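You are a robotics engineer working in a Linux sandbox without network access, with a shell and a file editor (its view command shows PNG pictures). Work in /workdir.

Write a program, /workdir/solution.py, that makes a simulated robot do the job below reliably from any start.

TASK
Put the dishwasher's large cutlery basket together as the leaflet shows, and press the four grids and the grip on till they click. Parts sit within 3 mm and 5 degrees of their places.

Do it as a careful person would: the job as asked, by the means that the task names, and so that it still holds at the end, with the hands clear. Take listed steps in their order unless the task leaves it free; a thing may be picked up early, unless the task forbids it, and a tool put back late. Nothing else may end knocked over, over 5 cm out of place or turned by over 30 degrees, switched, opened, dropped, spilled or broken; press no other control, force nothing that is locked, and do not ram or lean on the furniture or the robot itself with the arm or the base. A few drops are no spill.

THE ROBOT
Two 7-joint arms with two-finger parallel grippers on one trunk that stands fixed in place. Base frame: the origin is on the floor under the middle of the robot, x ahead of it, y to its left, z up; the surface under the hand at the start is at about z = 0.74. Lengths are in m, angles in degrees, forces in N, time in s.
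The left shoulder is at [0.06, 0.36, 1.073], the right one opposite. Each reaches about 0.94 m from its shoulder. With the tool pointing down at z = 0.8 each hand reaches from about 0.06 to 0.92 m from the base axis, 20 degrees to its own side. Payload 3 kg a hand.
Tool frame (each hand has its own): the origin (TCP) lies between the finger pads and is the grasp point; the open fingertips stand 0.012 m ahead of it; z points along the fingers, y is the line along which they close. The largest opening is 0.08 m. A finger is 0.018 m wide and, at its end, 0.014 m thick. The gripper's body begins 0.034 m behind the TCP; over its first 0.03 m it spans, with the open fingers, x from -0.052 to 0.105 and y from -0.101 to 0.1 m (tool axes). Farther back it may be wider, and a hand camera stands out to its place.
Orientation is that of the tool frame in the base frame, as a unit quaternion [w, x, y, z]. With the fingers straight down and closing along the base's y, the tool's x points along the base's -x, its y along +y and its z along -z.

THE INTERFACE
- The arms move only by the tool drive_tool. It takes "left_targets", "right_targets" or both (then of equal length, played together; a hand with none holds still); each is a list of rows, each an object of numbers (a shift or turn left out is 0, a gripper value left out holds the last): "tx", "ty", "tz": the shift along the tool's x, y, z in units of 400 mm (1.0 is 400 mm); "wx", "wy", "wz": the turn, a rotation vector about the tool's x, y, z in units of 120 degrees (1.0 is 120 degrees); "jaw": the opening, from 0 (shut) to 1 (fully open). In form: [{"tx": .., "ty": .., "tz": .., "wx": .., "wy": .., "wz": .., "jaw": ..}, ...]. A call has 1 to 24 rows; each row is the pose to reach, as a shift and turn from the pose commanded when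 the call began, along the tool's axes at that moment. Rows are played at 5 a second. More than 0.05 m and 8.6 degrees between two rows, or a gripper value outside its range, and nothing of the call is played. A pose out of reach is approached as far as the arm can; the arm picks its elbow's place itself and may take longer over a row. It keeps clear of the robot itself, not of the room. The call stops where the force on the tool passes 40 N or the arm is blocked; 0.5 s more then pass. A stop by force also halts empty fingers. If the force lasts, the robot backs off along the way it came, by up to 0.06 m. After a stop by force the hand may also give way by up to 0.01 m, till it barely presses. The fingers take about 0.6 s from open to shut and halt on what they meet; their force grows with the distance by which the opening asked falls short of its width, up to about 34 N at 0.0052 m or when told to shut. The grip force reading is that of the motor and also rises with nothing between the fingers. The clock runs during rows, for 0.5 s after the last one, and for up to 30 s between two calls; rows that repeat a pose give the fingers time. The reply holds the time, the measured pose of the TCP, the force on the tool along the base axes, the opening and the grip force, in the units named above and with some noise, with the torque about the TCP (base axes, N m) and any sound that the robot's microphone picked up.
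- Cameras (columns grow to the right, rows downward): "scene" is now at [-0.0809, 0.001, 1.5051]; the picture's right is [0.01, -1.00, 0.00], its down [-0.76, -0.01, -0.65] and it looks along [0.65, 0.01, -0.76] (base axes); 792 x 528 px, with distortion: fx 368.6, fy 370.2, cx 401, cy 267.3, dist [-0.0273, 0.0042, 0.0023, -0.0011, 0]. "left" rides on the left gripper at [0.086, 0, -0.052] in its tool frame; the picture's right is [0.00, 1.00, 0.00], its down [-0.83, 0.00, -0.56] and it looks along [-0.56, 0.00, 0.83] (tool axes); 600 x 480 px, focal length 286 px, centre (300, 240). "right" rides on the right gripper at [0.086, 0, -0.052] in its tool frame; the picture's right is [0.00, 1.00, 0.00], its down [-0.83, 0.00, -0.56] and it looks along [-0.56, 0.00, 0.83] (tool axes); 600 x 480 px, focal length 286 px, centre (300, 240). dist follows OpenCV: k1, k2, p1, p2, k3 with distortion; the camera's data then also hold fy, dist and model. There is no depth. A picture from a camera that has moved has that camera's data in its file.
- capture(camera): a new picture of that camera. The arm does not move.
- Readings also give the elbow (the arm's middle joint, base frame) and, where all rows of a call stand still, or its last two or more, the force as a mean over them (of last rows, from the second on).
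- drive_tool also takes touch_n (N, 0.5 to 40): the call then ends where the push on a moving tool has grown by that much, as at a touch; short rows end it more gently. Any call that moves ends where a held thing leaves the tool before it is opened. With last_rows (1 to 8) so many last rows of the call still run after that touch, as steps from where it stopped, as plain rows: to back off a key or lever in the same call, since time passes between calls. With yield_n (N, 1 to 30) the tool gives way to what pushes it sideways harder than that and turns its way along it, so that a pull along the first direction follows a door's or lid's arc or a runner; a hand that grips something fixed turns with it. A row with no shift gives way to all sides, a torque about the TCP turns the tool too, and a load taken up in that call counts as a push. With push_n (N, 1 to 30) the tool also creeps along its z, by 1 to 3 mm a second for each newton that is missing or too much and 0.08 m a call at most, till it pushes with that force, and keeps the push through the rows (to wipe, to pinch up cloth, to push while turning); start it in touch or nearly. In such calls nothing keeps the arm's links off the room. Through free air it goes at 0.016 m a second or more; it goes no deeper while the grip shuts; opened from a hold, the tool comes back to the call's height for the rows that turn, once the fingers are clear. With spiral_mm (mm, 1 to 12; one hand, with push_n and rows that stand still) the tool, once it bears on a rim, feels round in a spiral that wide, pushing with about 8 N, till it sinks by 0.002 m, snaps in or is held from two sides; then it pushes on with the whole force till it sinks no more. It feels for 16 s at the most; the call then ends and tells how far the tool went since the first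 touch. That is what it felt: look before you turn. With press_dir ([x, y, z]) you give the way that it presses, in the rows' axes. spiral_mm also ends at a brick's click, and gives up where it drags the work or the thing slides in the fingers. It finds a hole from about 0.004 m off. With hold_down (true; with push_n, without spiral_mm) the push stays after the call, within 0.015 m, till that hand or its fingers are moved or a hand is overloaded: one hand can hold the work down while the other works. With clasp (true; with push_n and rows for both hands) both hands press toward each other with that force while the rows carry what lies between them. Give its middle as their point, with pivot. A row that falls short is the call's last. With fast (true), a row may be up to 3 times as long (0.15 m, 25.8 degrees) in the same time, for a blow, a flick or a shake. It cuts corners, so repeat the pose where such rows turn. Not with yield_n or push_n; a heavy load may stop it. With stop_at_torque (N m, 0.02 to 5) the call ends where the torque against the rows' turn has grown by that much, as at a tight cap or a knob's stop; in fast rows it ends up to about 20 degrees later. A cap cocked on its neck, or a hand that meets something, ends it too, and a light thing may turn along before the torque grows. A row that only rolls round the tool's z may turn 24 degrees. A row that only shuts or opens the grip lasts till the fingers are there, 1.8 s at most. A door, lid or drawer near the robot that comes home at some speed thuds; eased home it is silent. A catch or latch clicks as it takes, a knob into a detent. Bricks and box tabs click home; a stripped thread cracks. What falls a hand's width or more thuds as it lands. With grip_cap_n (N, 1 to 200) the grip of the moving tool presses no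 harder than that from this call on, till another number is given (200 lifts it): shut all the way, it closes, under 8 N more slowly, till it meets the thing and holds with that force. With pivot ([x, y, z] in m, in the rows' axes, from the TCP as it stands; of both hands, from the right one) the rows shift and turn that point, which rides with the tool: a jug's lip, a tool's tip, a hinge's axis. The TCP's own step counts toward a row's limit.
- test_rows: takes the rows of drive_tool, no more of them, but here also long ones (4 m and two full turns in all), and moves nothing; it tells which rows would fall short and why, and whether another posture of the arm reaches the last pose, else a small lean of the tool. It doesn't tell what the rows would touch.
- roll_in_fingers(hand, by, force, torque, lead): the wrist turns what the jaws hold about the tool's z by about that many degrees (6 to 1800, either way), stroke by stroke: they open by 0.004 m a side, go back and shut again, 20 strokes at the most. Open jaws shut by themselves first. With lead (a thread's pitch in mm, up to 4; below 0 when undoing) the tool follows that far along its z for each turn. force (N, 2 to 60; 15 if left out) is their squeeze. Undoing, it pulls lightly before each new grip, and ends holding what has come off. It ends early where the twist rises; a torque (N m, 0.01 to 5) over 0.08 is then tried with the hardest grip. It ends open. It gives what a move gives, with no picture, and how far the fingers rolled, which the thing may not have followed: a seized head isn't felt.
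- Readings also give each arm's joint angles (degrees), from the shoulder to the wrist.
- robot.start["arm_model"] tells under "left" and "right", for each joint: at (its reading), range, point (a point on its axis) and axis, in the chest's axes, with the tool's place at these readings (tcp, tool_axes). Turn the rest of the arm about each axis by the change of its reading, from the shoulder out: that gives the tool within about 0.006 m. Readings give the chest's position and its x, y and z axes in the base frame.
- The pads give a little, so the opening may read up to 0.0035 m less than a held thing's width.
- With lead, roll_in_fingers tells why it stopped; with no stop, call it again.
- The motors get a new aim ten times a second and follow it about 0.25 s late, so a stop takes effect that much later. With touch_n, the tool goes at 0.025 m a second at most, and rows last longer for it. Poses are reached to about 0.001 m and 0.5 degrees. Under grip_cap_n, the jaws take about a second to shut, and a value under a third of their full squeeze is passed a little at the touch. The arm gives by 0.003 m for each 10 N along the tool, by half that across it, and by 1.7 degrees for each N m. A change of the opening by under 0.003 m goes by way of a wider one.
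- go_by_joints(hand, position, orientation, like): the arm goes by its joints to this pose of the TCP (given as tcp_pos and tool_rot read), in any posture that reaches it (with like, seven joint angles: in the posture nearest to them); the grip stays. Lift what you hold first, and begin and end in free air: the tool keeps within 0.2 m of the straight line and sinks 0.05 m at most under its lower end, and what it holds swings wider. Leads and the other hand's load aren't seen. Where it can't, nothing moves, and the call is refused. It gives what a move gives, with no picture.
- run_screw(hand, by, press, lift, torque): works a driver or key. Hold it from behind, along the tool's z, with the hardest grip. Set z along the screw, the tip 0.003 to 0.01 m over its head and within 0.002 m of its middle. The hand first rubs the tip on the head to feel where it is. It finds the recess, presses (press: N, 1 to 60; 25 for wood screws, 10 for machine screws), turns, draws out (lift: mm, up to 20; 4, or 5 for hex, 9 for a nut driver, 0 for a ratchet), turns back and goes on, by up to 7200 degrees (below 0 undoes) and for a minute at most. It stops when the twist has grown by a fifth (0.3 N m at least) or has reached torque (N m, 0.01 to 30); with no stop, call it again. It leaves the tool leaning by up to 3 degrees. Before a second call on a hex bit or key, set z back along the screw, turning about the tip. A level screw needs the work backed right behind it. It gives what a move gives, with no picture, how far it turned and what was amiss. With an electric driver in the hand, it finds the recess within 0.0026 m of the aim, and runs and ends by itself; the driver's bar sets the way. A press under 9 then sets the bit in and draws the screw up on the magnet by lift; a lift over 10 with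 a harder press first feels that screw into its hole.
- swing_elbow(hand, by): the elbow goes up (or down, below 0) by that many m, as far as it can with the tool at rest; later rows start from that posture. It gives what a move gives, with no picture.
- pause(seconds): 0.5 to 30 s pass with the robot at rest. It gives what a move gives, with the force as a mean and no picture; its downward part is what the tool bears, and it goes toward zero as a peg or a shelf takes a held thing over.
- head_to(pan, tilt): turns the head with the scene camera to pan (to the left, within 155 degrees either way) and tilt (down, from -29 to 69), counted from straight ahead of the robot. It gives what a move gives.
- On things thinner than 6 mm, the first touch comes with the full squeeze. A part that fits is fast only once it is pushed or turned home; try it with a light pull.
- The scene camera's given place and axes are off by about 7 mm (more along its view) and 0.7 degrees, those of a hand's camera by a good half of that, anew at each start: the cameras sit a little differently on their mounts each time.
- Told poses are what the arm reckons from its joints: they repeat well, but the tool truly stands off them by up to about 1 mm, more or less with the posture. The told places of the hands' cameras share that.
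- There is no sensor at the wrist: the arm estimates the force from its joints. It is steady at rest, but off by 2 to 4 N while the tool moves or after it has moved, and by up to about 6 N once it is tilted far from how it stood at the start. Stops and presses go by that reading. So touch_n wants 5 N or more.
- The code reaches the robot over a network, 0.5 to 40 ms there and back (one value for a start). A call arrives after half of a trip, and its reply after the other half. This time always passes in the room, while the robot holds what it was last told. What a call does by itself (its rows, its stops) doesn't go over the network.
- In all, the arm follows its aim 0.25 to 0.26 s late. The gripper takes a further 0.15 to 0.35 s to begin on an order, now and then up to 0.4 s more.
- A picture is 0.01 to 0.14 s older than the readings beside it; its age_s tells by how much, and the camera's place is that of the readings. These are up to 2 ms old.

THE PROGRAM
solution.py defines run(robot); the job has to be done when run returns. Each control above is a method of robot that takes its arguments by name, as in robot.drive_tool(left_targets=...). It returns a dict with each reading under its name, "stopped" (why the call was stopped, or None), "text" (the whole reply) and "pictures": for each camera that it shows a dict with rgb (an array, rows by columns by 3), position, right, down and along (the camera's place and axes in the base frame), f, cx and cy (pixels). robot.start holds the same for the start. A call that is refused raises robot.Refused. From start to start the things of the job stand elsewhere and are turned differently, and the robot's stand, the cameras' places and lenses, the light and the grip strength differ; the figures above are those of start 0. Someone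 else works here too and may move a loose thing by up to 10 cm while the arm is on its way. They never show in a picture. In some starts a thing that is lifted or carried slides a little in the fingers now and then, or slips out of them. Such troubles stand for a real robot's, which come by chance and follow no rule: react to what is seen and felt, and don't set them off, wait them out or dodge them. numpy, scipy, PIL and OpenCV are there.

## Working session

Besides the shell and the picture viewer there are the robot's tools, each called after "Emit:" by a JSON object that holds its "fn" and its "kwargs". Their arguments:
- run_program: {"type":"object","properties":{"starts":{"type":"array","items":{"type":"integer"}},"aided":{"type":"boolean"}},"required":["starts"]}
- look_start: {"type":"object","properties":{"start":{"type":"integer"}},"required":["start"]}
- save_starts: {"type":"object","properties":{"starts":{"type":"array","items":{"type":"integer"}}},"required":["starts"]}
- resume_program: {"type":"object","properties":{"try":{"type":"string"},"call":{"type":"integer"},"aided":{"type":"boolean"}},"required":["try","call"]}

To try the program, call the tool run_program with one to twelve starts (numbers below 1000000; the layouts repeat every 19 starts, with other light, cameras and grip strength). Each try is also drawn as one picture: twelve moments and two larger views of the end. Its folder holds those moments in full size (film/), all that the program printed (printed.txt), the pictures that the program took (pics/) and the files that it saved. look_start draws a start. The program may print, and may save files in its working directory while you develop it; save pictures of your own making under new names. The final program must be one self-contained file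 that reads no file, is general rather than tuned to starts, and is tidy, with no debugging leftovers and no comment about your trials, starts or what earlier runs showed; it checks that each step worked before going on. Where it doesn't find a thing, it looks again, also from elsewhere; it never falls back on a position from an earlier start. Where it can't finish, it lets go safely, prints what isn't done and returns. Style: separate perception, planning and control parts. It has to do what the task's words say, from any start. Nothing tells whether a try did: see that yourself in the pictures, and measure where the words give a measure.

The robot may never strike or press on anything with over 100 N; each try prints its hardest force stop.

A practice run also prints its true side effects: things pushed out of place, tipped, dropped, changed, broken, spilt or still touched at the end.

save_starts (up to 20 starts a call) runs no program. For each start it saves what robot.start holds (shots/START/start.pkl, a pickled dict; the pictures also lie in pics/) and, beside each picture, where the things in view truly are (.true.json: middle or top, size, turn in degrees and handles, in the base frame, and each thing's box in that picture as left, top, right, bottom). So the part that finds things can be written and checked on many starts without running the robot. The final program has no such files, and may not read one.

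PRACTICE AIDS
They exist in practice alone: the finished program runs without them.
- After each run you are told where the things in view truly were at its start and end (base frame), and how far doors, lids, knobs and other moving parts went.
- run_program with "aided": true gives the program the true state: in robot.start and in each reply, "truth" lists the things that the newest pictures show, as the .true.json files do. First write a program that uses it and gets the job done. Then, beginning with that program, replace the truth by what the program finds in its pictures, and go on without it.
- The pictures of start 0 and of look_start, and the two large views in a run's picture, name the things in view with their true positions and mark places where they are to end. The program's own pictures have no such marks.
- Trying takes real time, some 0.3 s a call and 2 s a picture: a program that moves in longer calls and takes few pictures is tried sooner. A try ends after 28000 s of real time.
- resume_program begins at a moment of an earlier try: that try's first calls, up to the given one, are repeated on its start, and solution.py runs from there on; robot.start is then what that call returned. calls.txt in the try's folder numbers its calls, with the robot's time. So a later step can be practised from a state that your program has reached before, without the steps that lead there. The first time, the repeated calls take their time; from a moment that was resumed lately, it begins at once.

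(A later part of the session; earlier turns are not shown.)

```bash
cd /workdir/dev; cat p5_control.py p6_job.py
```

```text
# ======================================================================================
# Control: one arm with its gripper and its camera
# ======================================================================================

REST_JOINTS = [-27, -35, 0, 150, 0, 64, -12]


class Trouble(Exception):
    """Something went wrong that a fresh look and another try may mend."""


class Slipped(Trouble):
    """The part has left the fingers."""


class Hand:
    def __init__(self, robot, side):
        self.robot, self.side = robot, side
        self.mount = Estimate(np.eye(4))
        self.load = self.hold = None    # the kind of part in the fingers, and the tool's pose in that part's frame
        self.clicked = False
        self.read(robot.start)

    def read(self, reply):
        self.pose = shift(*reply[f"{self.side}_tcp_pos"])
        self.pose[:3, :3] = Rotation.from_quat(np.roll(reply[f"{self.side}_tool_rot"], -1)).as_matrix()
        self.gap = reply[f"{self.side}_finger_gap"]
        self.elbow = np.array(reply[f"{self.side}_elbow"])
        self.twisted = abs(reply[f"{self.side}_joint angles"][2]) > 35
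        self.stopped = reply["stopped"]
        self.clicked |= "snap" in reply["text"]

    @property
    def part(self):
        return Thing(self.load, self.pose @ inverse(self.hold))

    @property
    def hang(self):
        """How far the load reaches below the tool."""
        return self.pose[2, 3] - apply(self.part.pose, self.load.hull.corners)[:, 2].min() if self.load else 0.0

    def balls(self, *poses):
        """The room that the arm takes up now, and at some poses nearby."""
        return np.concatenate([arm_balls(self.side, pose, self.elbow) for pose in (self.pose, *poses)])

    def rows(self, poses, gap=None):
        steps = np.array([to_vector(inverse(self.pose) @ pose) for pose in poses])
        for last, step in zip(steps[:, 3:], steps[1:, 3:]):
            if np.linalg.norm(step - last) > np.pi:       # past half a circle, keep turning the same way round
                step *= 1 - 2 * np.pi / np.linalg.norm(step)
        rows = [dict(zip(("tx", "ty", "tz", "wx", "wy", "wz"), step.tolist())) for step in steps / spread(400, 120)]
        if gap is not None:
            rows[0]["jaw"] = gap / WIDE
        return {f"{self.side}_targets": rows}

    def can_follow(self, poses):
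        """Ask the robot whether the arm gets through some poses."""
        try:
            return "fall short" not in self.robot.test_rows(**self.rows(poses[::-1 - len(poses) // 24][::-1]))["text"]
        except self.robot.Refused:
            return False

    def drive(self, poses, gap=None, **options):
        """Play poses as rows. Tells whether they were played to their end."""
        for first in range(0, len(poses), 24):
            batch = poses[first:first + 24]
            try:
                self.read(self.robot.drive_tool(**self.rows(batch, gap), **options))
            except self.robot.Refused as refusal:
                raise Trouble(f"the {self.side} arm refused a move: {refusal}") from None
            if self.load and self.gap < 1.2 * MM:
                name, self.load = self.load.name, None
                raise Slipped(f"the {name} slipped out of the {self.side} hand")
            if self.stopped or np.any(np.greater(apart(batch[-1], self.pose), (0.012, 3))):
                return False
        return True

    def follow(self, poses, gap=None):
        """Go along poses through free air, and come to rest at the last."""
        if not self.drive([*poses, poses[-1]], gap):
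            raise Trouble(f"the {self.side} hand didn't get through: {self.stopped or 'it fell short'}")

    def unwind(self):
        """Go to rest by the joints, which also gets the arm out of a posture in which it is stuck."""
        goal = rest_pose(self.side)
        turned = np.roll(Rotation.from_matrix(goal[:3, :3]).as_quat(), 1)
        try:
            self.read(self.robot.go_by_joints(hand=self.side, position=goal[:3, 3].tolist(), orientation=turned.tolist(),
                                              like=REST_JOINTS))
        except self.robot.Refused as refusal:
            raise Trouble(f"the {self.side} arm can't get back to rest: {refusal}") from None

    def rise(self, height):
        self.follow(between(self.side, self.pose, raised(self.pose, height)))

    def lower(self, goal, start, end, step, force=8.0, gap=None):
        """Come straight down on a goal between two heights above it, till a touch. Returns the height reached."""
        heights = np.linspace(start, end, 1 + int(np.ceil(abs(start - end) / step)))
        poses = between(self.side, self.pose, raised(goal, start)) + [raised(goal, height) for height in heights[1:]]
        if not self.drive(poses, gap, touch_n=force) and not self.stopped:
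            raise Trouble(f"the {self.side} hand fell short")
        return self.height_over(goal)

    def height_over(self, goal):
        return self.pose[2, 3] - goal[2, 3]

    def grip(self, gap):
        self.drive([self.pose], gap)

    def release(self):
        self.load = None
        self.grip(min(self.gap + 0.016, WIDE))

    def picture(self, other):
        """A picture in which this hand's fingers and the other hand hide what is behind them."""
        data = self.robot.capture(camera=self.side)["pictures"][self.side]
        blinds = [(fingers(self.gap), self.pose), (KNUCKLES, self.pose), (fingers(other.gap), other.pose), (PALM, other.pose)]
        return Picture(data, self.mount, [Body(shape, Estimate(pose)) for shape, pose in blinds])


# ======================================================================================
# The job
# ======================================================================================

# Places on the table to look at when searching, with the yaw to look from
SURVEY = [(0.66, 0.0, 20), (0.64, 0.1, -10), (0.66, -0.38, 0), (0.66, 0.4, 0),
          (0.5, -0.2, 40), (0.5, 0.2, -40), (0.8, -0.3, -20), (0.8, 0.35, 20),
          (0.5, -0.5, -30), (0.5, 0.5, 30), (0.75, -0.02, 35), (0.75, 0.05, -35)]
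NUDGES = np.array([(0, 0), (0, 0), (2.5, 0), (-2.5, 0), (0, 2), (0, -2)]) * MM      # for a part that won't go in
TRIES = 8


class Job:
    def __init__(self, robot):
        self.robot = robot
        self.hands = {side: Hand(robot, side) for side in SIDES}
        self.scene = Scene()
        self.searched = []      # the places looked at since the last part was fitted

    def run(self):
        try:
            self.persist(self.get_ready)
            for kind, seat in STEPS:
                self.persist(self.fit_part, kind, seat)
            print("The basket is put together.")
        except Trouble as trouble:
            missing = [kind.name for kind, _ in STEPS[len(self.scene.fitted):]]
            print(f"Not fitted: {', '.join(missing)} ({trouble}).")
        self.clear_away()

    @staticmethod
    def persist(step, *arguments):
        for left in reversed(range(TRIES)):
            try:
                return step(*arguments)
            except Trouble as trouble:
                if not left:
                    raise
                print(f"Trying again: {trouble}.")

    # ---------------------------------------------------------------- moving

    def other(self, hand):
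        return self.hands[opposite(hand.side)]

    def gets_through(self, hand, poses):
        balls = self.other(hand).balls()
        enough = min(ARM_GAP, arm_gap(hand.side, [hand.pose], balls) - 0.01)
        return arm_gap(hand.side, poses, balls) > enough and hand.can_follow(poses)

    def find_way(self, hand, goal, tries=7):
        ways = routes(hand.side, hand.pose, goal, self.scene.cloud(), hand.gap, hand.hang)
        return next((poses for poses in itertools.islice(ways, tries) if self.gets_through(hand, poses)), None)

    def park(self, hand):
        def at_rest():
            return apart(hand.pose, rest_pose(hand.side))[0] < 0.02

        if not at_rest():
            way = self.find_way(hand, rest_pose(hand.side))
            hand.drive(way or between(hand.side, hand.pose, raised(hand.pose, max(1.1 - hand.pose[2, 3], 0.01))))
        if hand.twisted or not at_rest():
            hand.unwind()

    def make_room(self, hand, goal):
        """Send the other hand away if it stands in the straight way to a goal."""
        if not self.gets_through(hand, between(hand.side, hand.pose, goal)):
            self.park(self.other(hand))

    def reach(self, hand, goal, gap=None):
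        """Take a hand over the things to a pose; the other one makes room if it is empty. Tells whether it went."""
        other = self.other(hand)
        poses = self.find_way(hand, goal, 7 if other.load else 2)
        if not poses and not other.load:
            self.park(other)
            poses = self.find_way(hand, goal)
        if not poses and hand.twisted:
            self.park(hand)
            poses = self.find_way(hand, goal)
        if poses:
            hand.follow(poses, gap)
        return bool(poses)

    def travel(self, hand, goal, gap=None):
        if not self.reach(hand, goal, gap):
            self.park(hand)
            if not self.reach(hand, goal, gap):
                raise Trouble(f"the {hand.side} hand finds no way")

    def clear_away(self):
        for hand in self.hands.values():
            try:
                if hand.load:
                    self.put_down(hand, [place @ turn("z", yaw) for place in free_places(self.scene.cloud())[:12]
                                         for yaw in range(0, 360, 90)])
                self.park(hand)
            except Trouble as trouble:
                print(f"The {hand.side} hand isn't cleared away: {trouble}.")

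    # ---------------------------------------------------------------- looking

    def picture(self, hand):
        return hand.picture(self.other(hand))

    def look(self, hand, target, distance, yaws, pitch, balls=None):
        """A picture of a point from near the wished view; None if the hand can't get to any."""
        if balls is None and self.other(hand).load:
            balls = self.other(hand).balls()
        for view in itertools.islice(viewpoints(hand.side, target, distance, yaws, pitch, self.scene.cloud(), balls), 6):
            there = np.all(np.less(apart(view, hand.pose), (0.015, 4))) and hand.gap > WIDE - 0.005
            if there or self.reach(hand, view, WIDE):
                return self.picture(hand)
        return None

    def survey(self, near=None):
        """Pictures of the table by the free hands, one after another, beginning near a point."""
        spots = SURVEY if near is None else sorted(SURVEY, key=lambda spot: np.linalg.norm(spot[:2] - near[:2]))
        for x, y, yaw in sorted(spots, key=self.searched.count):
            self.searched.append((x, y, yaw))
            hand = self.hands["left" if y > 0 else "right"]
            picture = self.look(self.other(hand) if hand.load else hand, np.array([x, y, TABLE + 0.03]), 0.46, [yaw], 10)
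            if picture:
                yield picture

    def find_basket(self):
        """Search for the basket. Returns the picture that shows it."""
        for picture in self.survey(self.scene.basket.middle if self.scene.basket else None):
            if self.scene.measure_basket(picture, anywhere=True) is not None:
                return picture
        raise Trouble("the basket isn't to be seen")

    def get_ready(self):
        """Find the basket and the leaflet, and learn from the basket how each hand's camera sits."""
        for hand in self.hands.values():
            self.park(hand)
        self.scene.leaflet = self.scene.basket = None
        self.scene.measure_leaflet([Picture(self.robot.capture(camera="scene")["pictures"]["scene"], Estimate(np.eye(4)))])
        overviews = [self.find_basket()]
        for hand in (self.hands["right"], self.hands["left"]):
            target = self.scene.basket.middle
            ahead = bearing(hand.side, target)
            views = [(0.4, 0, 10, 0.12 * SIDES[hand.side]), (0.27, -70, 0, 0.08), (0.27, 0, 30, 0), (0.27, 70, 0, -0.08)]
            pictures = [self.look(hand, target + apply(turn("z", ahead + yaw), [0, aside, 0]), distance, [ahead + yaw], pitch)
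                        for distance, yaw, pitch, aside in views]
            pictures = [picture for picture in pictures if picture]
            if not self.scene.calibrate(hand.mount, pictures):
                raise Trouble(f"the {hand.side} camera's views of the basket don't agree")
            overviews.append(pictures[0])
        self.scene.measure_leaflet(overviews)

    def find(self, kind):
        """The loose parts of a kind; where none is known, they are searched for."""
        def known():
            return [part for part in self.scene.loose if part.kind is kind]

        needed = [each for each, _ in STEPS[len(self.scene.fitted):]].count(kind)
        if not known():
            for count, picture in enumerate(self.survey(np.array([0.66, -0.3 if kind.clicks else 0.4]))):
                self.scene.loose += self.scene.detect(picture, kind)[:needed - len(known())]
                if len(known()) == needed or (known() and count):
                    break
        if not known():
            raise Trouble(f"no {kind.name} is to be seen")
        return known()

    def check(self, part, pictures):
        """Measure a loose part afresh. If it has gone, it is forgotten, and searched for in the newest picture."""
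        if not self.scene.confirm(part, pictures):
            self.scene.loose.remove(part)
            self.scene.loose += self.scene.detect(pictures[0], part.kind)[:1]
            raise Trouble(f"a {part.kind.name} isn't where it was")

    def watch(self, hand, goal, kind, attempt=0):
        """Pictures of the work at a seat: the working hand's own, and the other hand's, from anew at each attempt."""
        balls = hand.balls(raised(goal @ hand.hold, kind.depth), goal @ hand.hold)
        angle = (60, 40, 75)[attempt % 3] if kind is DIVIDER else (50, 70, 30)[attempt % 3]
        yaws = yaw_of(goal) + np.array([angle, 180 - angle, -angle, angle - 180])
        aside = self.look(self.other(hand), raised(goal, kind.depth + 0.02)[:3, 3], 0.34, yaws, 25, balls)
        return [picture for picture in (self.picture(hand), aside) if picture]

    # ---------------------------------------------------------------- handling

    def fit_part(self, kind, seat):
        hand = next((hand for hand in self.hands.values() if hand.load), None) or self.fetch(kind, seat)
        goal = self.insert(hand, seat)
        if not kind.clicks:
            self.see_home(hand, kind, seat, goal)
        self.scene.fitted.append((kind, seat))
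        self.searched.clear()

    def fetch(self, kind, seat):
        """Pick up the handiest part for a seat, by way of a stop on the table if no grasp serves both ends."""
        parts = self.find(kind)
        goals = both_ways(self.scene.basket.pose @ seat)
        strains = [plan_transfer(part, goals, self.scene.cloud(part))[0] for part in parts]
        part = parts[np.argmin(strains)]
        if min(strains) > 45 and kind.clicks:
            stops = plan_relay(part, goals, self.scene.cloud(part))
            if stops:
                part = self.put_down(self.pick(part, stops), stops)
        return self.pick(part, goals)

    def pick(self, part, goals):
        """Look at a part from aside and from above, take it and lift it. Returns the hand."""
        def plan(sides):
            _, side, grasp = plan_transfer(part, goals, self.scene.cloud(part), sides)
            if grasp is None:
                self.scene.loose.remove(part)
                raise Trouble(f"no grasp takes the {part.kind.name} to its place")
            return self.hands[side], grasp

        hand, grasp = plan(SIDES)
        yaw = heading(hand.side, part.pose @ grasp.approach)[0]
        aside = self.look(hand, part.middle, 0.26, [yaw - 50, yaw + 50], 5)
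        if aside:
            self.check(part, [aside])
            hand, grasp = plan([hand.side])
        self.travel(hand, raised(part.pose @ grasp.approach, LOOK_HEIGHT), WIDE)
        self.check(part, [picture for picture in (self.picture(hand), aside) if picture])
        goal = part.pose @ grasp.approach
        self.make_room(hand, goal)
        hand.follow(between(hand.side, hand.pose, raised(goal, 0.045)), grasp.opening)
        if hand.lower(goal, 0.04, 0, 0.005) > 3 * MM:
            hand.rise(LOOK_HEIGHT)
            raise Trouble(f"the fingers met something over the {part.kind.name}")
        hand.grip(0)
        if not max(grasp.width - 3 * MM, 1.2 * MM) < hand.gap < grasp.width + 2 * MM:
            hand.release()
            hand.rise(LOOK_HEIGHT)
            raise Trouble(f"the fingers didn't close on the {part.kind.name}")
        self.scene.loose.remove(part)
        hand.load, hand.hold = part.kind, inverse(squeezed(hand.pose, part.pose)) @ hand.pose
        hand.rise(0.04)
        return hand

    def put_down(self, hand, places):
        """Set the held part on the table."""
        _, place, _ = plan_setting(hand.side, hand.load, hand.hold, places, self.scene.cloud())
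        goal = place @ hand.hold
        self.travel(hand, raised(goal, 0.03))
        hand.lower(goal, 0.02, -0.012, 0.003, force=6)
        part = hand.part
        hand.release()
        self.scene.loose.append(part)
        hand.rise(LOOK_HEIGHT)
        return part

    def line_up(self, hand, seat, attempt):
        """Hold the part over its seat and measure both. Returns the part's goal and the height of its release."""
        kind, low = hand.load, attempt > 0
        for failures in range(4):
            cloud = self.scene.cloud()
            effort, goal, release = plan_setting(hand.side, kind, hand.hold, both_ways(self.scene.basket.pose @ seat), cloud)
            if effort == np.inf:
                raise Trouble(f"the {hand.side} hand can't take the {kind.name} to its seat")
            height = kind.depth + 0.015 if low else CRUISE - goal[2, 3]
            if low:
                hand.follow(between(hand.side, hand.pose, raised(goal @ hand.hold, height)))
            else:
                self.travel(hand, raised(goal @ hand.hold, height))
            pictures, part = self.watch(hand, goal, kind, attempt + failures // 2), hand.part
            basket = self.scene.gauge(pictures, part, hand.pose)
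            if basket is None:
                low = False
                self.find_basket()
                continue
            hand.hold = inverse(part.pose) @ hand.pose
            goal = min(both_ways(basket @ seat), key=lambda pose: apart(pose, goal)[1])
            if np.all(np.less(apart(raised(goal, height), part.pose), (0.006, 3))):
                return goal, release
        raise Trouble(f"the {kind.name} can't be lined up with its seat")

    def insert(self, hand, seat):
        """Bring the held part into its seat and let go of it. Returns the seat's pose."""
        kind = hand.load
        for attempt, nudge in enumerate(NUDGES * (0.6 if kind.clicks else 1.0)):
            goal, release = self.line_up(hand, seat, attempt)
            tool, above = goal @ shift(*nudge) @ hand.hold, kind.depth + 0.008
            self.make_room(hand, raised(tool, release))
            if self.enter(hand, tool, above, release):
                hand.release()
                hand.rise(0.06)
                return goal
            hand.rise(max(above + 0.007 - hand.height_over(tool), 0.01))
        raise Trouble(f"the {kind.name} doesn't go in")

    @staticmethod
    def enter(hand, tool, above, release):
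        """Lower the held part, feeling its way. Tells whether it got to its seat, and clicked if it should."""
        kind, hand.clicked = hand.load, False
        if hand.lower(tool, hand.height_over(tool), above, 0.005) > above + 0.003:
            return False
        height = hand.lower(tool, above, release or -0.004, 0.002 if kind.clicks else 0.005)
        if kind.clicks and not hand.clicked and height < 4 * MM:
            hand.lower(tool, height, height - 0.009, 0.002, force=20)
        return hand.clicked if kind.clicks else height < release + 2.5 * MM

    def see_home(self, hand, kind, seat, goal):
        """Check that a plate that has been let go sits in its seat, and push it down if it stands proud."""
        for attempt in range(3):
            offset = self.scene.offset_from_seat(self.watch(hand, goal, kind, attempt), kind, seat)
            if offset is not None and np.all(np.less(apart(np.eye(4), offset), (2.5 * MM, 3))):
                return
            top = raised(goal @ hand.hold, kind.hull.bounds[1, 2] - kind.tips)
            hand.grip(0)
            height = hand.lower(top, hand.height_over(top), -0.006, 0.004, force=10)
            hand.rise(0.06)
            if abs(height) < 2 * MM and (offset is None or np.all(np.less(apart(np.eye(4), offset), (4 * MM, 4)))):
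                return
        raise Trouble(f"the {kind.name} isn't in its seat")


def run(robot):
    Job(robot).run()
```

```bash
cd /workdir/dev; cat p2_vision.py
```

```text
# ======================================================================================
# Perception: fitting the models' edges to pictures
# ======================================================================================

TONES = {"orange": (1, -0.5, -0.5), "dark": (0, -0.3, -0.7), "white": (0.6, 0.4, 0)}
CONTRAST = {"orange": 35.0, "dark": 18.0, "white": 30.0, "busy": 13.0, None: 25.0}
PATCH = 20      # pixels; over so small a patch a part stands out from its background in one way


class Estimate:
    """A pose that a fit may adjust, held by a prior."""

    def __init__(self, pose, sigma=None):
        self.pose = self.prior = pose
        self.sigma = sigma
        self.error = sigma      # standard deviations after a fit


class Body:
    """A shape that rides on an estimate. If that has no sigma, it only hides what lies behind it."""

    def __init__(self, shape, estimate):
        self.shape, self.estimate = shape, estimate
        self.support = 0.0      # share of its visible edge points that the pictures bear out
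        self.weakest = 0.0      # that share in the picture that agrees least
        self.count = 0          # their number

    @property
    def pose(self):
        return self.estimate.pose

    @property
    def merit(self):
        return self.support * self.count


class Picture:
    """A camera picture with its told pose, the camera's mounting error and the arm's own."""

    def __init__(self, data, mount, blinds=()):
        self.rgb = data["rgb"]
        self.focal = np.array([data["f"], data.get("fy", data["f"])])
        self.centre = np.array([data["cx"], data["cy"]]) - 0.5
        self.dist = np.asarray(data.get("dist", np.zeros(5)), float)
        self.told = shift(*data["position"])
        axes = np.c_[data["right"], data["down"], data["along"]]
        self.told[:3, :3] = Rotation.from_matrix(axes).as_matrix()
        self.mount = mount
        self.sway = Estimate(np.eye(4))
        self.blinds = list(blinds)
        self._layers = {}

    @property
    def pose(self):
        return self.told @ self.sway.pose @ self.mount.pose

    def shift_view(self, seen, true):
        """Set the arm's error so that a thing that was seen at one pose shows at another."""
        self.sway.pose = inverse(self.told) @ true @ inverse(seen) @ self.told @ self.sway.pose

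    def project(self, points):
        """Pixels of points in the base frame, and whether they lie in the picture."""
        local = apply(inverse(self.pose), points)
        depth = np.maximum(local[:, 2:], 1e-4)
        flat = local[:, :2] / depth
        if self.dist.any():
            k1, k2, p1, p2, _ = self.dist
            x, y = flat.T
            r2 = np.minimum(x * x + y * y, 3.0)
            gain = 1 + k1 * r2 + k2 * r2 * r2
            flat = np.c_[x * gain + 2 * p1 * x * y + p2 * (r2 + 2 * x * x),
                         y * gain + p1 * (r2 + 2 * y * y) + 2 * p2 * x * y]
        pixels = flat * self.focal + self.centre
        limit = np.array(self.rgb.shape[1::-1]) - 5
        return pixels, (local[:, 2] > 0.01) & np.all((pixels > 4) & (pixels < limit), axis=1)

    def layer(self, tone, blur=0.6):
        """The picture as one channel in which things of that tone are bright; for no tone, in colour."""
        if (tone, blur) not in self._layers:
            mixed = self._busyness() if tone == "busy" else self.rgb.astype(np.float32)
            mixed = mixed @ np.float32(TONES[tone]) if tone in TONES else mixed
            self._layers[tone, blur] = cv2.GaussianBlur(mixed, (0, 0), blur)
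        return self._layers[tone, blur]

    def _busyness(self):
        """From 0 on plain surfaces to 40 on lattices."""
        shade = np.log(self.layer("white") + 20)
        ripple = np.abs(shade - cv2.GaussianBlur(shade, (0, 0), 1.5))
        ripple = cv2.morphologyEx(ripple, cv2.MORPH_CLOSE, np.ones((5, 5)))
        return np.minimum(500 * cv2.morphologyEx(ripple, cv2.MORPH_OPEN, np.ones((7, 7))), 40)


def sample(image, pixels, method=cv2.INTER_CUBIC):
    """Values of an image at an array of sub-pixel places."""
    pixels = pixels.astype(np.float32)
    return cv2.remap(image, pixels[..., 0], pixels[..., 1], method, borderMode=cv2.BORDER_REPLICATE)


def contrasts(picture, tone, pixels, normals, width):
    """The steps in tone or colour across edge points, inward, levelling off at 1."""
    layer, across = picture.layer(tone, max(0.6, round(1.2 * width) / 2 * (width > 1))), normals * max(width, 1.0)
    steps = sample(layer, pixels - across, cv2.INTER_LINEAR) - sample(layer, pixels + across, cv2.INTER_LINEAR)
    steps = steps.reshape(*pixels.shape[:2], -1) / CONTRAST[tone]
    return steps / np.sqrt(1 + np.einsum("snc,snc->sn", steps, steps))[..., None]


def ray_hits(body, eye, points):
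    """For the rays from the eye through the points: is the body met before them, and behind them?"""
    back = inverse(body.pose)
    origin = apply(back, eye).astype(np.float32)
    rays = (apply(back, points) - origin).astype(np.float32)
    slopes = 1 / np.where(np.abs(rays) < 1e-9, np.float32(1e-9), rays)

    def spans(boxes, slopes):
        enter, leave = 0, np.inf
        for axis in range(3):
            low = slopes[:, axis, None] * (boxes[:, 0, axis] - origin[axis])
            high = slopes[:, axis, None] * (boxes[:, 1, axis] - origin[axis])
            enter, leave = np.maximum(enter, np.minimum(low, high)), np.minimum(leave, np.maximum(low, high))
        return enter, enter < leave

    before, behind = np.zeros((2, len(points)), bool)
    near = np.flatnonzero(spans(body.shape.bounds[None].astype(np.float32), slopes)[1])
    enter, hit = spans(body.shape.boxes.astype(np.float32), slopes[near])
    before[near] = np.any(hit & (enter < 1), axis=1)
    behind[near] = np.any(hit & (enter >= 1), axis=1)
    return before, behind


class Outline:
    """The edge points of a body that a picture can show."""

    def __init__(self, picture, body, others):
        self.picture, self.body = picture, body
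        shape, eye = body.shape, picture.pose[:3, 3]
        sight = apply(inverse(body.pose), eye) - shape.points
        sight /= np.linalg.norm(sight, axis=1, keepdims=True)
        facing = np.einsum("nkj,nj->nk", shape.faces, sight)
        rim = facing.min(axis=1) <= 0
        pixels, inside = picture.project(apply(body.pose, shape.points))
        lengthwise = np.abs(np.sum(shape.tangents * sight, axis=1)) > 0.97
        index = np.flatnonzero(inside & (facing.max(axis=1) > 0) & ~lengthwise & (rim | shape.creases))
        probes = apply(body.pose, shape.points[index] + 0.1 * MM * shape.faces[index].sum(axis=1))
        hidden, backed = ray_hits(body, eye, probes)
        for other in itertools.chain(others, picture.blinds):
            if other is not body:
                before, behind = ray_hits(other, eye, probes)
                hidden |= before
                backed |= behind & (other.shape.tone == shape.tone)
        keep = ~hidden & (shape.creases[index] | ~backed)
        self.index, self.free = index[keep], ((rim[index] & ~backed) | (shape.tone == "orange"))[keep]
        self.locate()
        self.room = self._room()
        sorts = np.c_[self.pixels // PATCH, shape.outward[self.index] * shape.creases[self.index, None], self.free]
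        self.patches = np.unique(sorts, axis=0, return_inverse=True)[1].ravel()

    def locate(self):
        """Project the points, with the normals that lead out of the body in the picture."""
        shape, pose = self.body.shape, self.body.pose
        points = shape.points[self.index]
        self.pixels = self.picture.project(apply(pose, points))[0]
        along = self.picture.project(apply(pose, points + MM * shape.tangents[self.index]))[0] - self.pixels
        out = self.picture.project(apply(pose, points + MM * shape.outward[self.index]))[0] - self.pixels
        normals = np.c_[along[:, 1], -along[:, 0]] / np.linalg.norm(along, axis=1, keepdims=True)
        self.normals = normals * np.where(np.sum(normals * out, axis=1) < 0, -1, 1)[:, None]

    def _room(self):
        """How far one may look from each point without meeting a like edge; 0 where edges merge."""
        room = np.where(self.free, np.inf, 2.0)
        if len(room):
            i, j = cKDTree(self.pixels).query_pairs(12, output_type="ndarray").T
            i, j = np.r_[i, j], np.r_[j, i]
            gap = np.abs(np.sum((self.pixels[j] - self.pixels[i]) * self.normals[i], axis=1))
            alike = np.sum(self.normals[i] * self.normals[j], axis=1)
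            rival = (gap > 0.5) & (alike > 0.9) & self.free[j] & self.free[i]
            np.minimum.at(room, i[rival], np.maximum(0.6 * gap[rival], 2.0))
            merged = (gap > 0.3) & (gap < 2.0) & (np.abs(alike) > 0.97) & (self.free[j] | ~self.free[i])
            room[i[merged]] = 0
            firsts = np.unique(self.pixels.round() @ (1, 4096), return_index=True)[1]
            room[np.setdiff1d(np.arange(len(room)), firsts)] = 0        # a pixel counts only once
        return room

    def _hues(self):
        """For each point, the mix of colours in which the body is brighter than what lies next to it there."""
        if self.body.shape.tone == "orange":
            return np.tile(TONES["orange"], (len(self.index), 1))
        sums = np.zeros((len(self.index), 3))
        np.add.at(sums, self.patches, contrasts(self.picture, None, self.pixels[None], self.normals, 1.0)[0])
        return (0.7 * sums / (np.linalg.norm(sums, axis=1, keepdims=True) + 0.1))[self.patches]

    def match(self, reach):
        """Look along each normal for the edge. Sets where it was found and how much it counts."""
        self.locate()
        self.found, self.weights = self.pixels, np.zeros(len(self.index))
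        if not len(self.index):
            return
        steps = np.arange(-reach - 1.0, reach + 1.01, 0.5)
        places = self.pixels[:, None] + steps[None, :, None] * self.normals[:, None]
        profile = np.einsum("nsc,nc->ns", sample(self.picture.layer(None), places), self._hues())
        slope = profile[:, :-2] - profile[:, 2:]
        left, middle, right = slope[:, :-2], slope[:, 1:-1], slope[:, 2:]
        peaks = (middle >= left) & (middle > right) & (middle > 0)
        merit = np.where(peaks, middle * np.exp(-0.5 * (steps[2:-2] / (0.7 * reach)) ** 2), 0)
        rows, best = np.arange(len(merit)), merit.argmax(axis=1)
        left, middle, right = left[rows, best], middle[rows, best], right[rows, best]
        fine = 0.25 * (left - right) / np.minimum(left - 2 * middle + right, -1e-6)
        self.found = self.pixels + (steps[2:-2][best] + np.clip(fine, -0.5, 0.5))[:, None] * self.normals
        usable = (merit[rows, best] > 0) & (self.room >= reach)
        self.weights = np.where(usable, np.clip((middle - 1.0) / 5.0, 0, 1), 0)

    def misses(self):
        """Distances in pixels from the projected edges out to the found ones."""
        points = apply(self.body.pose, self.body.shape.points[self.index])
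        return np.sum((self.found - self.picture.project(points)[0]) * self.normals, axis=1)

    def slopes(self):
        """How the projected edges move with the body, the camera's mount and the arm's sway."""
        picture, points = self.picture, self.body.shape.points[self.index]
        to_camera = inverse(picture.pose) @ self.body.estimate.pose
        local = apply(to_camera, points)
        gain = self.normals * picture.focal / local[:, 2:]
        pull = np.c_[gain, -np.sum(gain * local[:, :2], axis=1) / local[:, 2]]
        on_body, on_arm = pull @ to_camera[:3, :3], pull @ picture.mount.pose[:3, :3].T
        return [(self.body.estimate, np.c_[on_body, np.cross(points, on_body)]),
                (picture.mount, -np.c_[pull, np.cross(local, pull)]),
                (picture.sway, -np.c_[on_arm, np.cross(apply(picture.mount.pose, local), on_arm)])]


EDGE_NOISE = 0.6    # pixels; more than the true scatter, as neighbouring points err alike


def fit(pictures, bodies, reaches=(2, 2, 2, 1.5, 1.5)):
    """Adjust every estimate that has a sigma until the bodies' edges meet those in the pictures."""
    fitted = [body for body in bodies if body.estimate.sigma is not None]
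    free = [body.estimate for body in fitted] + [e for picture in pictures for e in (picture.sway, picture.mount)]
    slots = {}
    for estimate in free:
        if estimate.sigma is not None and estimate not in slots:
            slots[estimate] = np.arange(6) + 6 * len(slots)
    size = 6 * len(slots) + len(pictures) * len(fitted)
    swell = np.zeros(size - 6 * len(slots))     # the blur makes bright things look larger
    for stage, reach in enumerate(reaches):
        if stage in (0, len(reaches) - 2):
            outlines = [Outline(picture, body, bodies) for picture in pictures for body in fitted]
        for outline in outlines:
            outline.match(reach)
        for _ in range(3):
            normal, push = np.zeros((size, size)), np.zeros(size)
            for number, outline in enumerate(outlines):
                miss = outline.misses() - swell[number] * outline.free
                weights = outline.weights / (1 + (miss / (0.25 * reach)) ** 2) ** 2 / EDGE_NOISE ** 2
                parts = [(slots[owner], slope) for owner, slope in outline.slopes() if owner in slots]
                parts.append(([6 * len(slots) + number], outline.free[:, None]))
                columns, slope = np.concatenate([p[0] for p in parts]), np.hstack([p[1] for p in parts])
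                normal[np.ix_(columns, columns)] += slope.T @ (slope * weights[:, None])
                push[columns] += slope.T @ (miss * weights)
            sigma = np.concatenate([estimate.sigma for estimate in slots] + [np.full(len(swell), 0.3)])
            strain = np.concatenate([to_vector(inverse(e.prior) @ e.pose) for e in slots] + [swell])
            normal += np.diag(sigma ** -2.0)
            step = np.linalg.solve(normal, push - strain / sigma ** 2)
            for estimate, columns in slots.items():
                estimate.pose = estimate.pose @ from_vector(step[columns])
            swell += step[6 * len(slots):]
    errors = np.sqrt(np.diag(np.linalg.inv(normal)))
    for outline, amount in zip(outlines, swell):
        outline.left_over = outline.misses() - amount * outline.free
        outline.good = (np.abs(outline.left_over) < 0.6) & (outline.weights > 0.2)
    for body in fitted:
        good = [outline.good[outline.room > 0] for outline in outlines if outline.body is body]
        body.count = int(sum(map(np.sum, good)))
        body.support = body.count / max(sum(map(len, good)), 1)
        body.weakest = min((each.mean() for each in good if len(each) >= 20), default=0.0)
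    for estimate, columns in slots.items():
        estimate.error = errors[columns]
    return outlines


# --------------------------------------------------------------------------------------
# Searching: trying a shape at many places and turns on a level
# --------------------------------------------------------------------------------------

def outline_scores(picture, shape, pose, shifts, step, others, tone):
    """How well a shape's edges show at each of some shifts of a pose, in a tone or in any colours."""
    outline = Outline(picture, Body(shape, Estimate(pose)), others)
    chosen = np.flatnonzero((outline.room > 0) & (outline.free | (tone is None)))
    thinning = 1 + len(chosen) // (250 if tone else 800)
    chosen = chosen[np.argsort(outline.patches[chosen], kind="stable")][::thinning]
    if len(chosen) < 12:
        return np.zeros(len(shifts))
    to_camera = inverse(picture.pose)
    local = np.float32(apply(to_camera @ pose, shape.points[outline.index[chosen]]))
    width = 0.7 * step * picture.focal[0] / np.linalg.norm(local.mean(axis=0))
    local = local + np.float32(shifts @ to_camera[:3, :3].T)[:, None]
    pixels = local[..., :2] / np.maximum(local[..., 2:], 0.01) * np.float32(picture.focal) + np.float32(picture.centre)
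    steps = contrasts(picture, tone, pixels, np.float32(outline.normals[chosen]), width)
    if tone is None:
        patches = np.add.reduceat(steps, np.flatnonzero(np.diff(outline.patches[chosen], prepend=-1)), axis=1)
        steps = np.linalg.norm(patches, axis=2, keepdims=True)
    return steps.sum(axis=(1, 2)) / (len(chosen) + 10)


def scan(picture, shape, pose, frame, radius, step, turns, others=(), tone=None, heights=(0,)):
    """Try a pose's shifts along a frame's axes and turns about its z. Returns the peaks of the score, best first."""
    ticks = np.arange(-radius, radius + step / 2, step)
    grid = np.stack(np.meshgrid(ticks, ticks, heights), axis=-1) @ frame[:3, :3].T
    results = []
    for angle in turns:
        turned = frame @ turn("z", angle) @ inverse(frame) @ pose
        scores = outline_scores(picture, shape, turned, grid.reshape(-1, 3), step, others, tone).reshape(grid.shape[:3])
        peaks = (scores == maximum_filter(scores, 3)) & (scores > 0)
        results += [(scores[peaks][k], shift(*grid[peaks][k]) @ turned) for k in np.argsort(-scores[peaks])[:2]]
    return sorted(results, key=lambda result: -result[0])


def upright_at(pose):
    """The frame in which a thing on the table shifts and turns."""
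    return shift(*pose[:3, 3])


def likely_poses(picture, kind, pose, others, radius, angle, frame=None, heights=(0,)):
    """The poses within a radius and an angle of a rough one at which a picture shows the most of a thing."""
    count = int(np.ceil(angle * DEG * np.linalg.norm(np.ptp(kind.hull.bounds, axis=0)) / (5 * MM)))
    peaks = scan(picture, kind.shape, pose, upright_at(pose) if frame is None else frame, radius, 1.25 * MM,
                 np.linspace(-angle, angle, 2 * count + 1), others, "orange" if kind.clicks else None, heights)
    return distinct([found for _, found in peaks[:20]], 3 * MM, 3)


def fitted_from(pictures, kind, pose, sigma, others):
    body = Body(kind.shape, Estimate(pose, sigma))
    fit(pictures, [body, *others], (6, 4, 3, 2, 1.5) if kind.clicks else (2, 2, 2, 1.5, 1.5))
    return body


def distinct(poses, distance, angle):
    """The poses that differ from those before them."""
    kept = []
    for pose in poses:
        if all(np.any(np.greater(apart(pose, other), (distance, angle))) for other in kept):
            kept.append(pose)
    return kept


def track(pictures, kind, pose, sigma, others, frame=None, heights=(0,)):
    """Fit a thing that is either where it was thought to be, or up to some 2 cm and 20 degrees from there."""
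    def best():
        return max(bodies, key=lambda body: body.merit * (1.05 if body is bodies[0] else 1.0))

    starts, bodies = [pose], []
    for radius, angle in ((7.5 * MM, 4), (20 * MM, 8 if kind is BASKET else 20)):
        for picture in pictures:
            starts += likely_poses(picture, kind, pose, others, radius, angle, frame, heights)[:3]
        starts = distinct(starts, MM, 1)
        bodies += [fitted_from(pictures, kind, start, sigma, others) for start in starts[len(bodies):]]
        heights = (best().pose[2, 3] - pose[2, 3],) if len(heights) > 1 else heights
    return best()


def screened(camera, points, hulls):
    """Which points are hidden from a camera's pose behind any of the hulls?"""
    points = np.atleast_2d(points)
    return np.any([ray_hits(hull, camera[:3, 3], points)[0] for hull in hulls] + [np.zeros(len(points))], axis=0)


def search(picture, kind, rest, centres, yaws, radius, count, hulls, tone):
    """The likeliest poses of a thing that rests like `rest` within a radius of any of the centres."""
    results, chosen = [], []
    thin = np.ptp(kind.hull.bounds, axis=0) < 6 * MM      # seen edge-on, a plate looks like any line
    for x, y in centres:
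        sight = apply(shift(x, y) @ rest, kind.middle) - picture.pose[:3, 3]
        sight /= np.linalg.norm(sight)
        turns = [yaw for yaw in yaws if np.all(np.abs(sight @ (turn("z", yaw) @ rest)[:3, :3])[thin] > 0.25)]
        results += scan(picture, kind.hull, shift(x, y) @ rest, shift(x, y), radius, 5 * MM, turns, tone=tone)
    for score, pose in sorted(results, key=lambda result: -result[0]):
        if score < 0.15 or len(chosen) == count:
            break
        if (all(np.linalg.norm((pose - other)[:3, 3]) > 0.02 for other in chosen)
                and not screened(picture.pose, apply(pose, kind.middle), hulls)[0]):
            chosen.append(pose)
    return chosen


def busy_cells(picture, cells, height, hulls):
    """The cells of the table, 0.1 m wide, over which a lattice shows at a height."""
    ticks = np.linspace(-0.045, 0.045, 7)
    spread_out = np.array([(x, y, height) for x in ticks for y in ticks])
    chosen = []
    for cell in cells:
        points = spread_out + np.r_[cell, 0]
        pixels, inside = picture.project(points)
        busy = sample(picture.layer("busy", 3), pixels[None], cv2.INTER_LINEAR)[0] > 13
        if np.any(busy & inside & ~screened(picture.pose, points, hulls)):
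            chosen.append(cell)
    return chosen


def orange_spots(picture, height):
    """Middles of the orange patches in a picture, taken to lie at a height above the table."""
    colour = cv2.GaussianBlur(picture.rgb.astype(np.float32), (0, 0), 0.8)
    redness = colour @ np.float32((1, -1, 0)) / (colour.sum(axis=2) + 30)
    mask = cv2.morphologyEx((redness > 0.17).astype(np.uint8), cv2.MORPH_CLOSE, np.ones((5, 5)))
    _, _, stats, middles = cv2.connectedComponentsWithStats(mask)
    spots = []
    for area, middle in zip(stats[1:, cv2.CC_STAT_AREA], middles[1:]):
        ray = picture.pose[:3, :3] @ np.r_[(middle - picture.centre) / picture.focal, 1]
        depth = (TABLE + height - picture.pose[2, 3]) / min(ray[2], -0.01)
        if area * (depth / picture.focal[0]) ** 2 > 2e-4 and depth < 1.2:
            spots.append((picture.pose[:3, 3] + depth * ray)[:2])
    return spots
```

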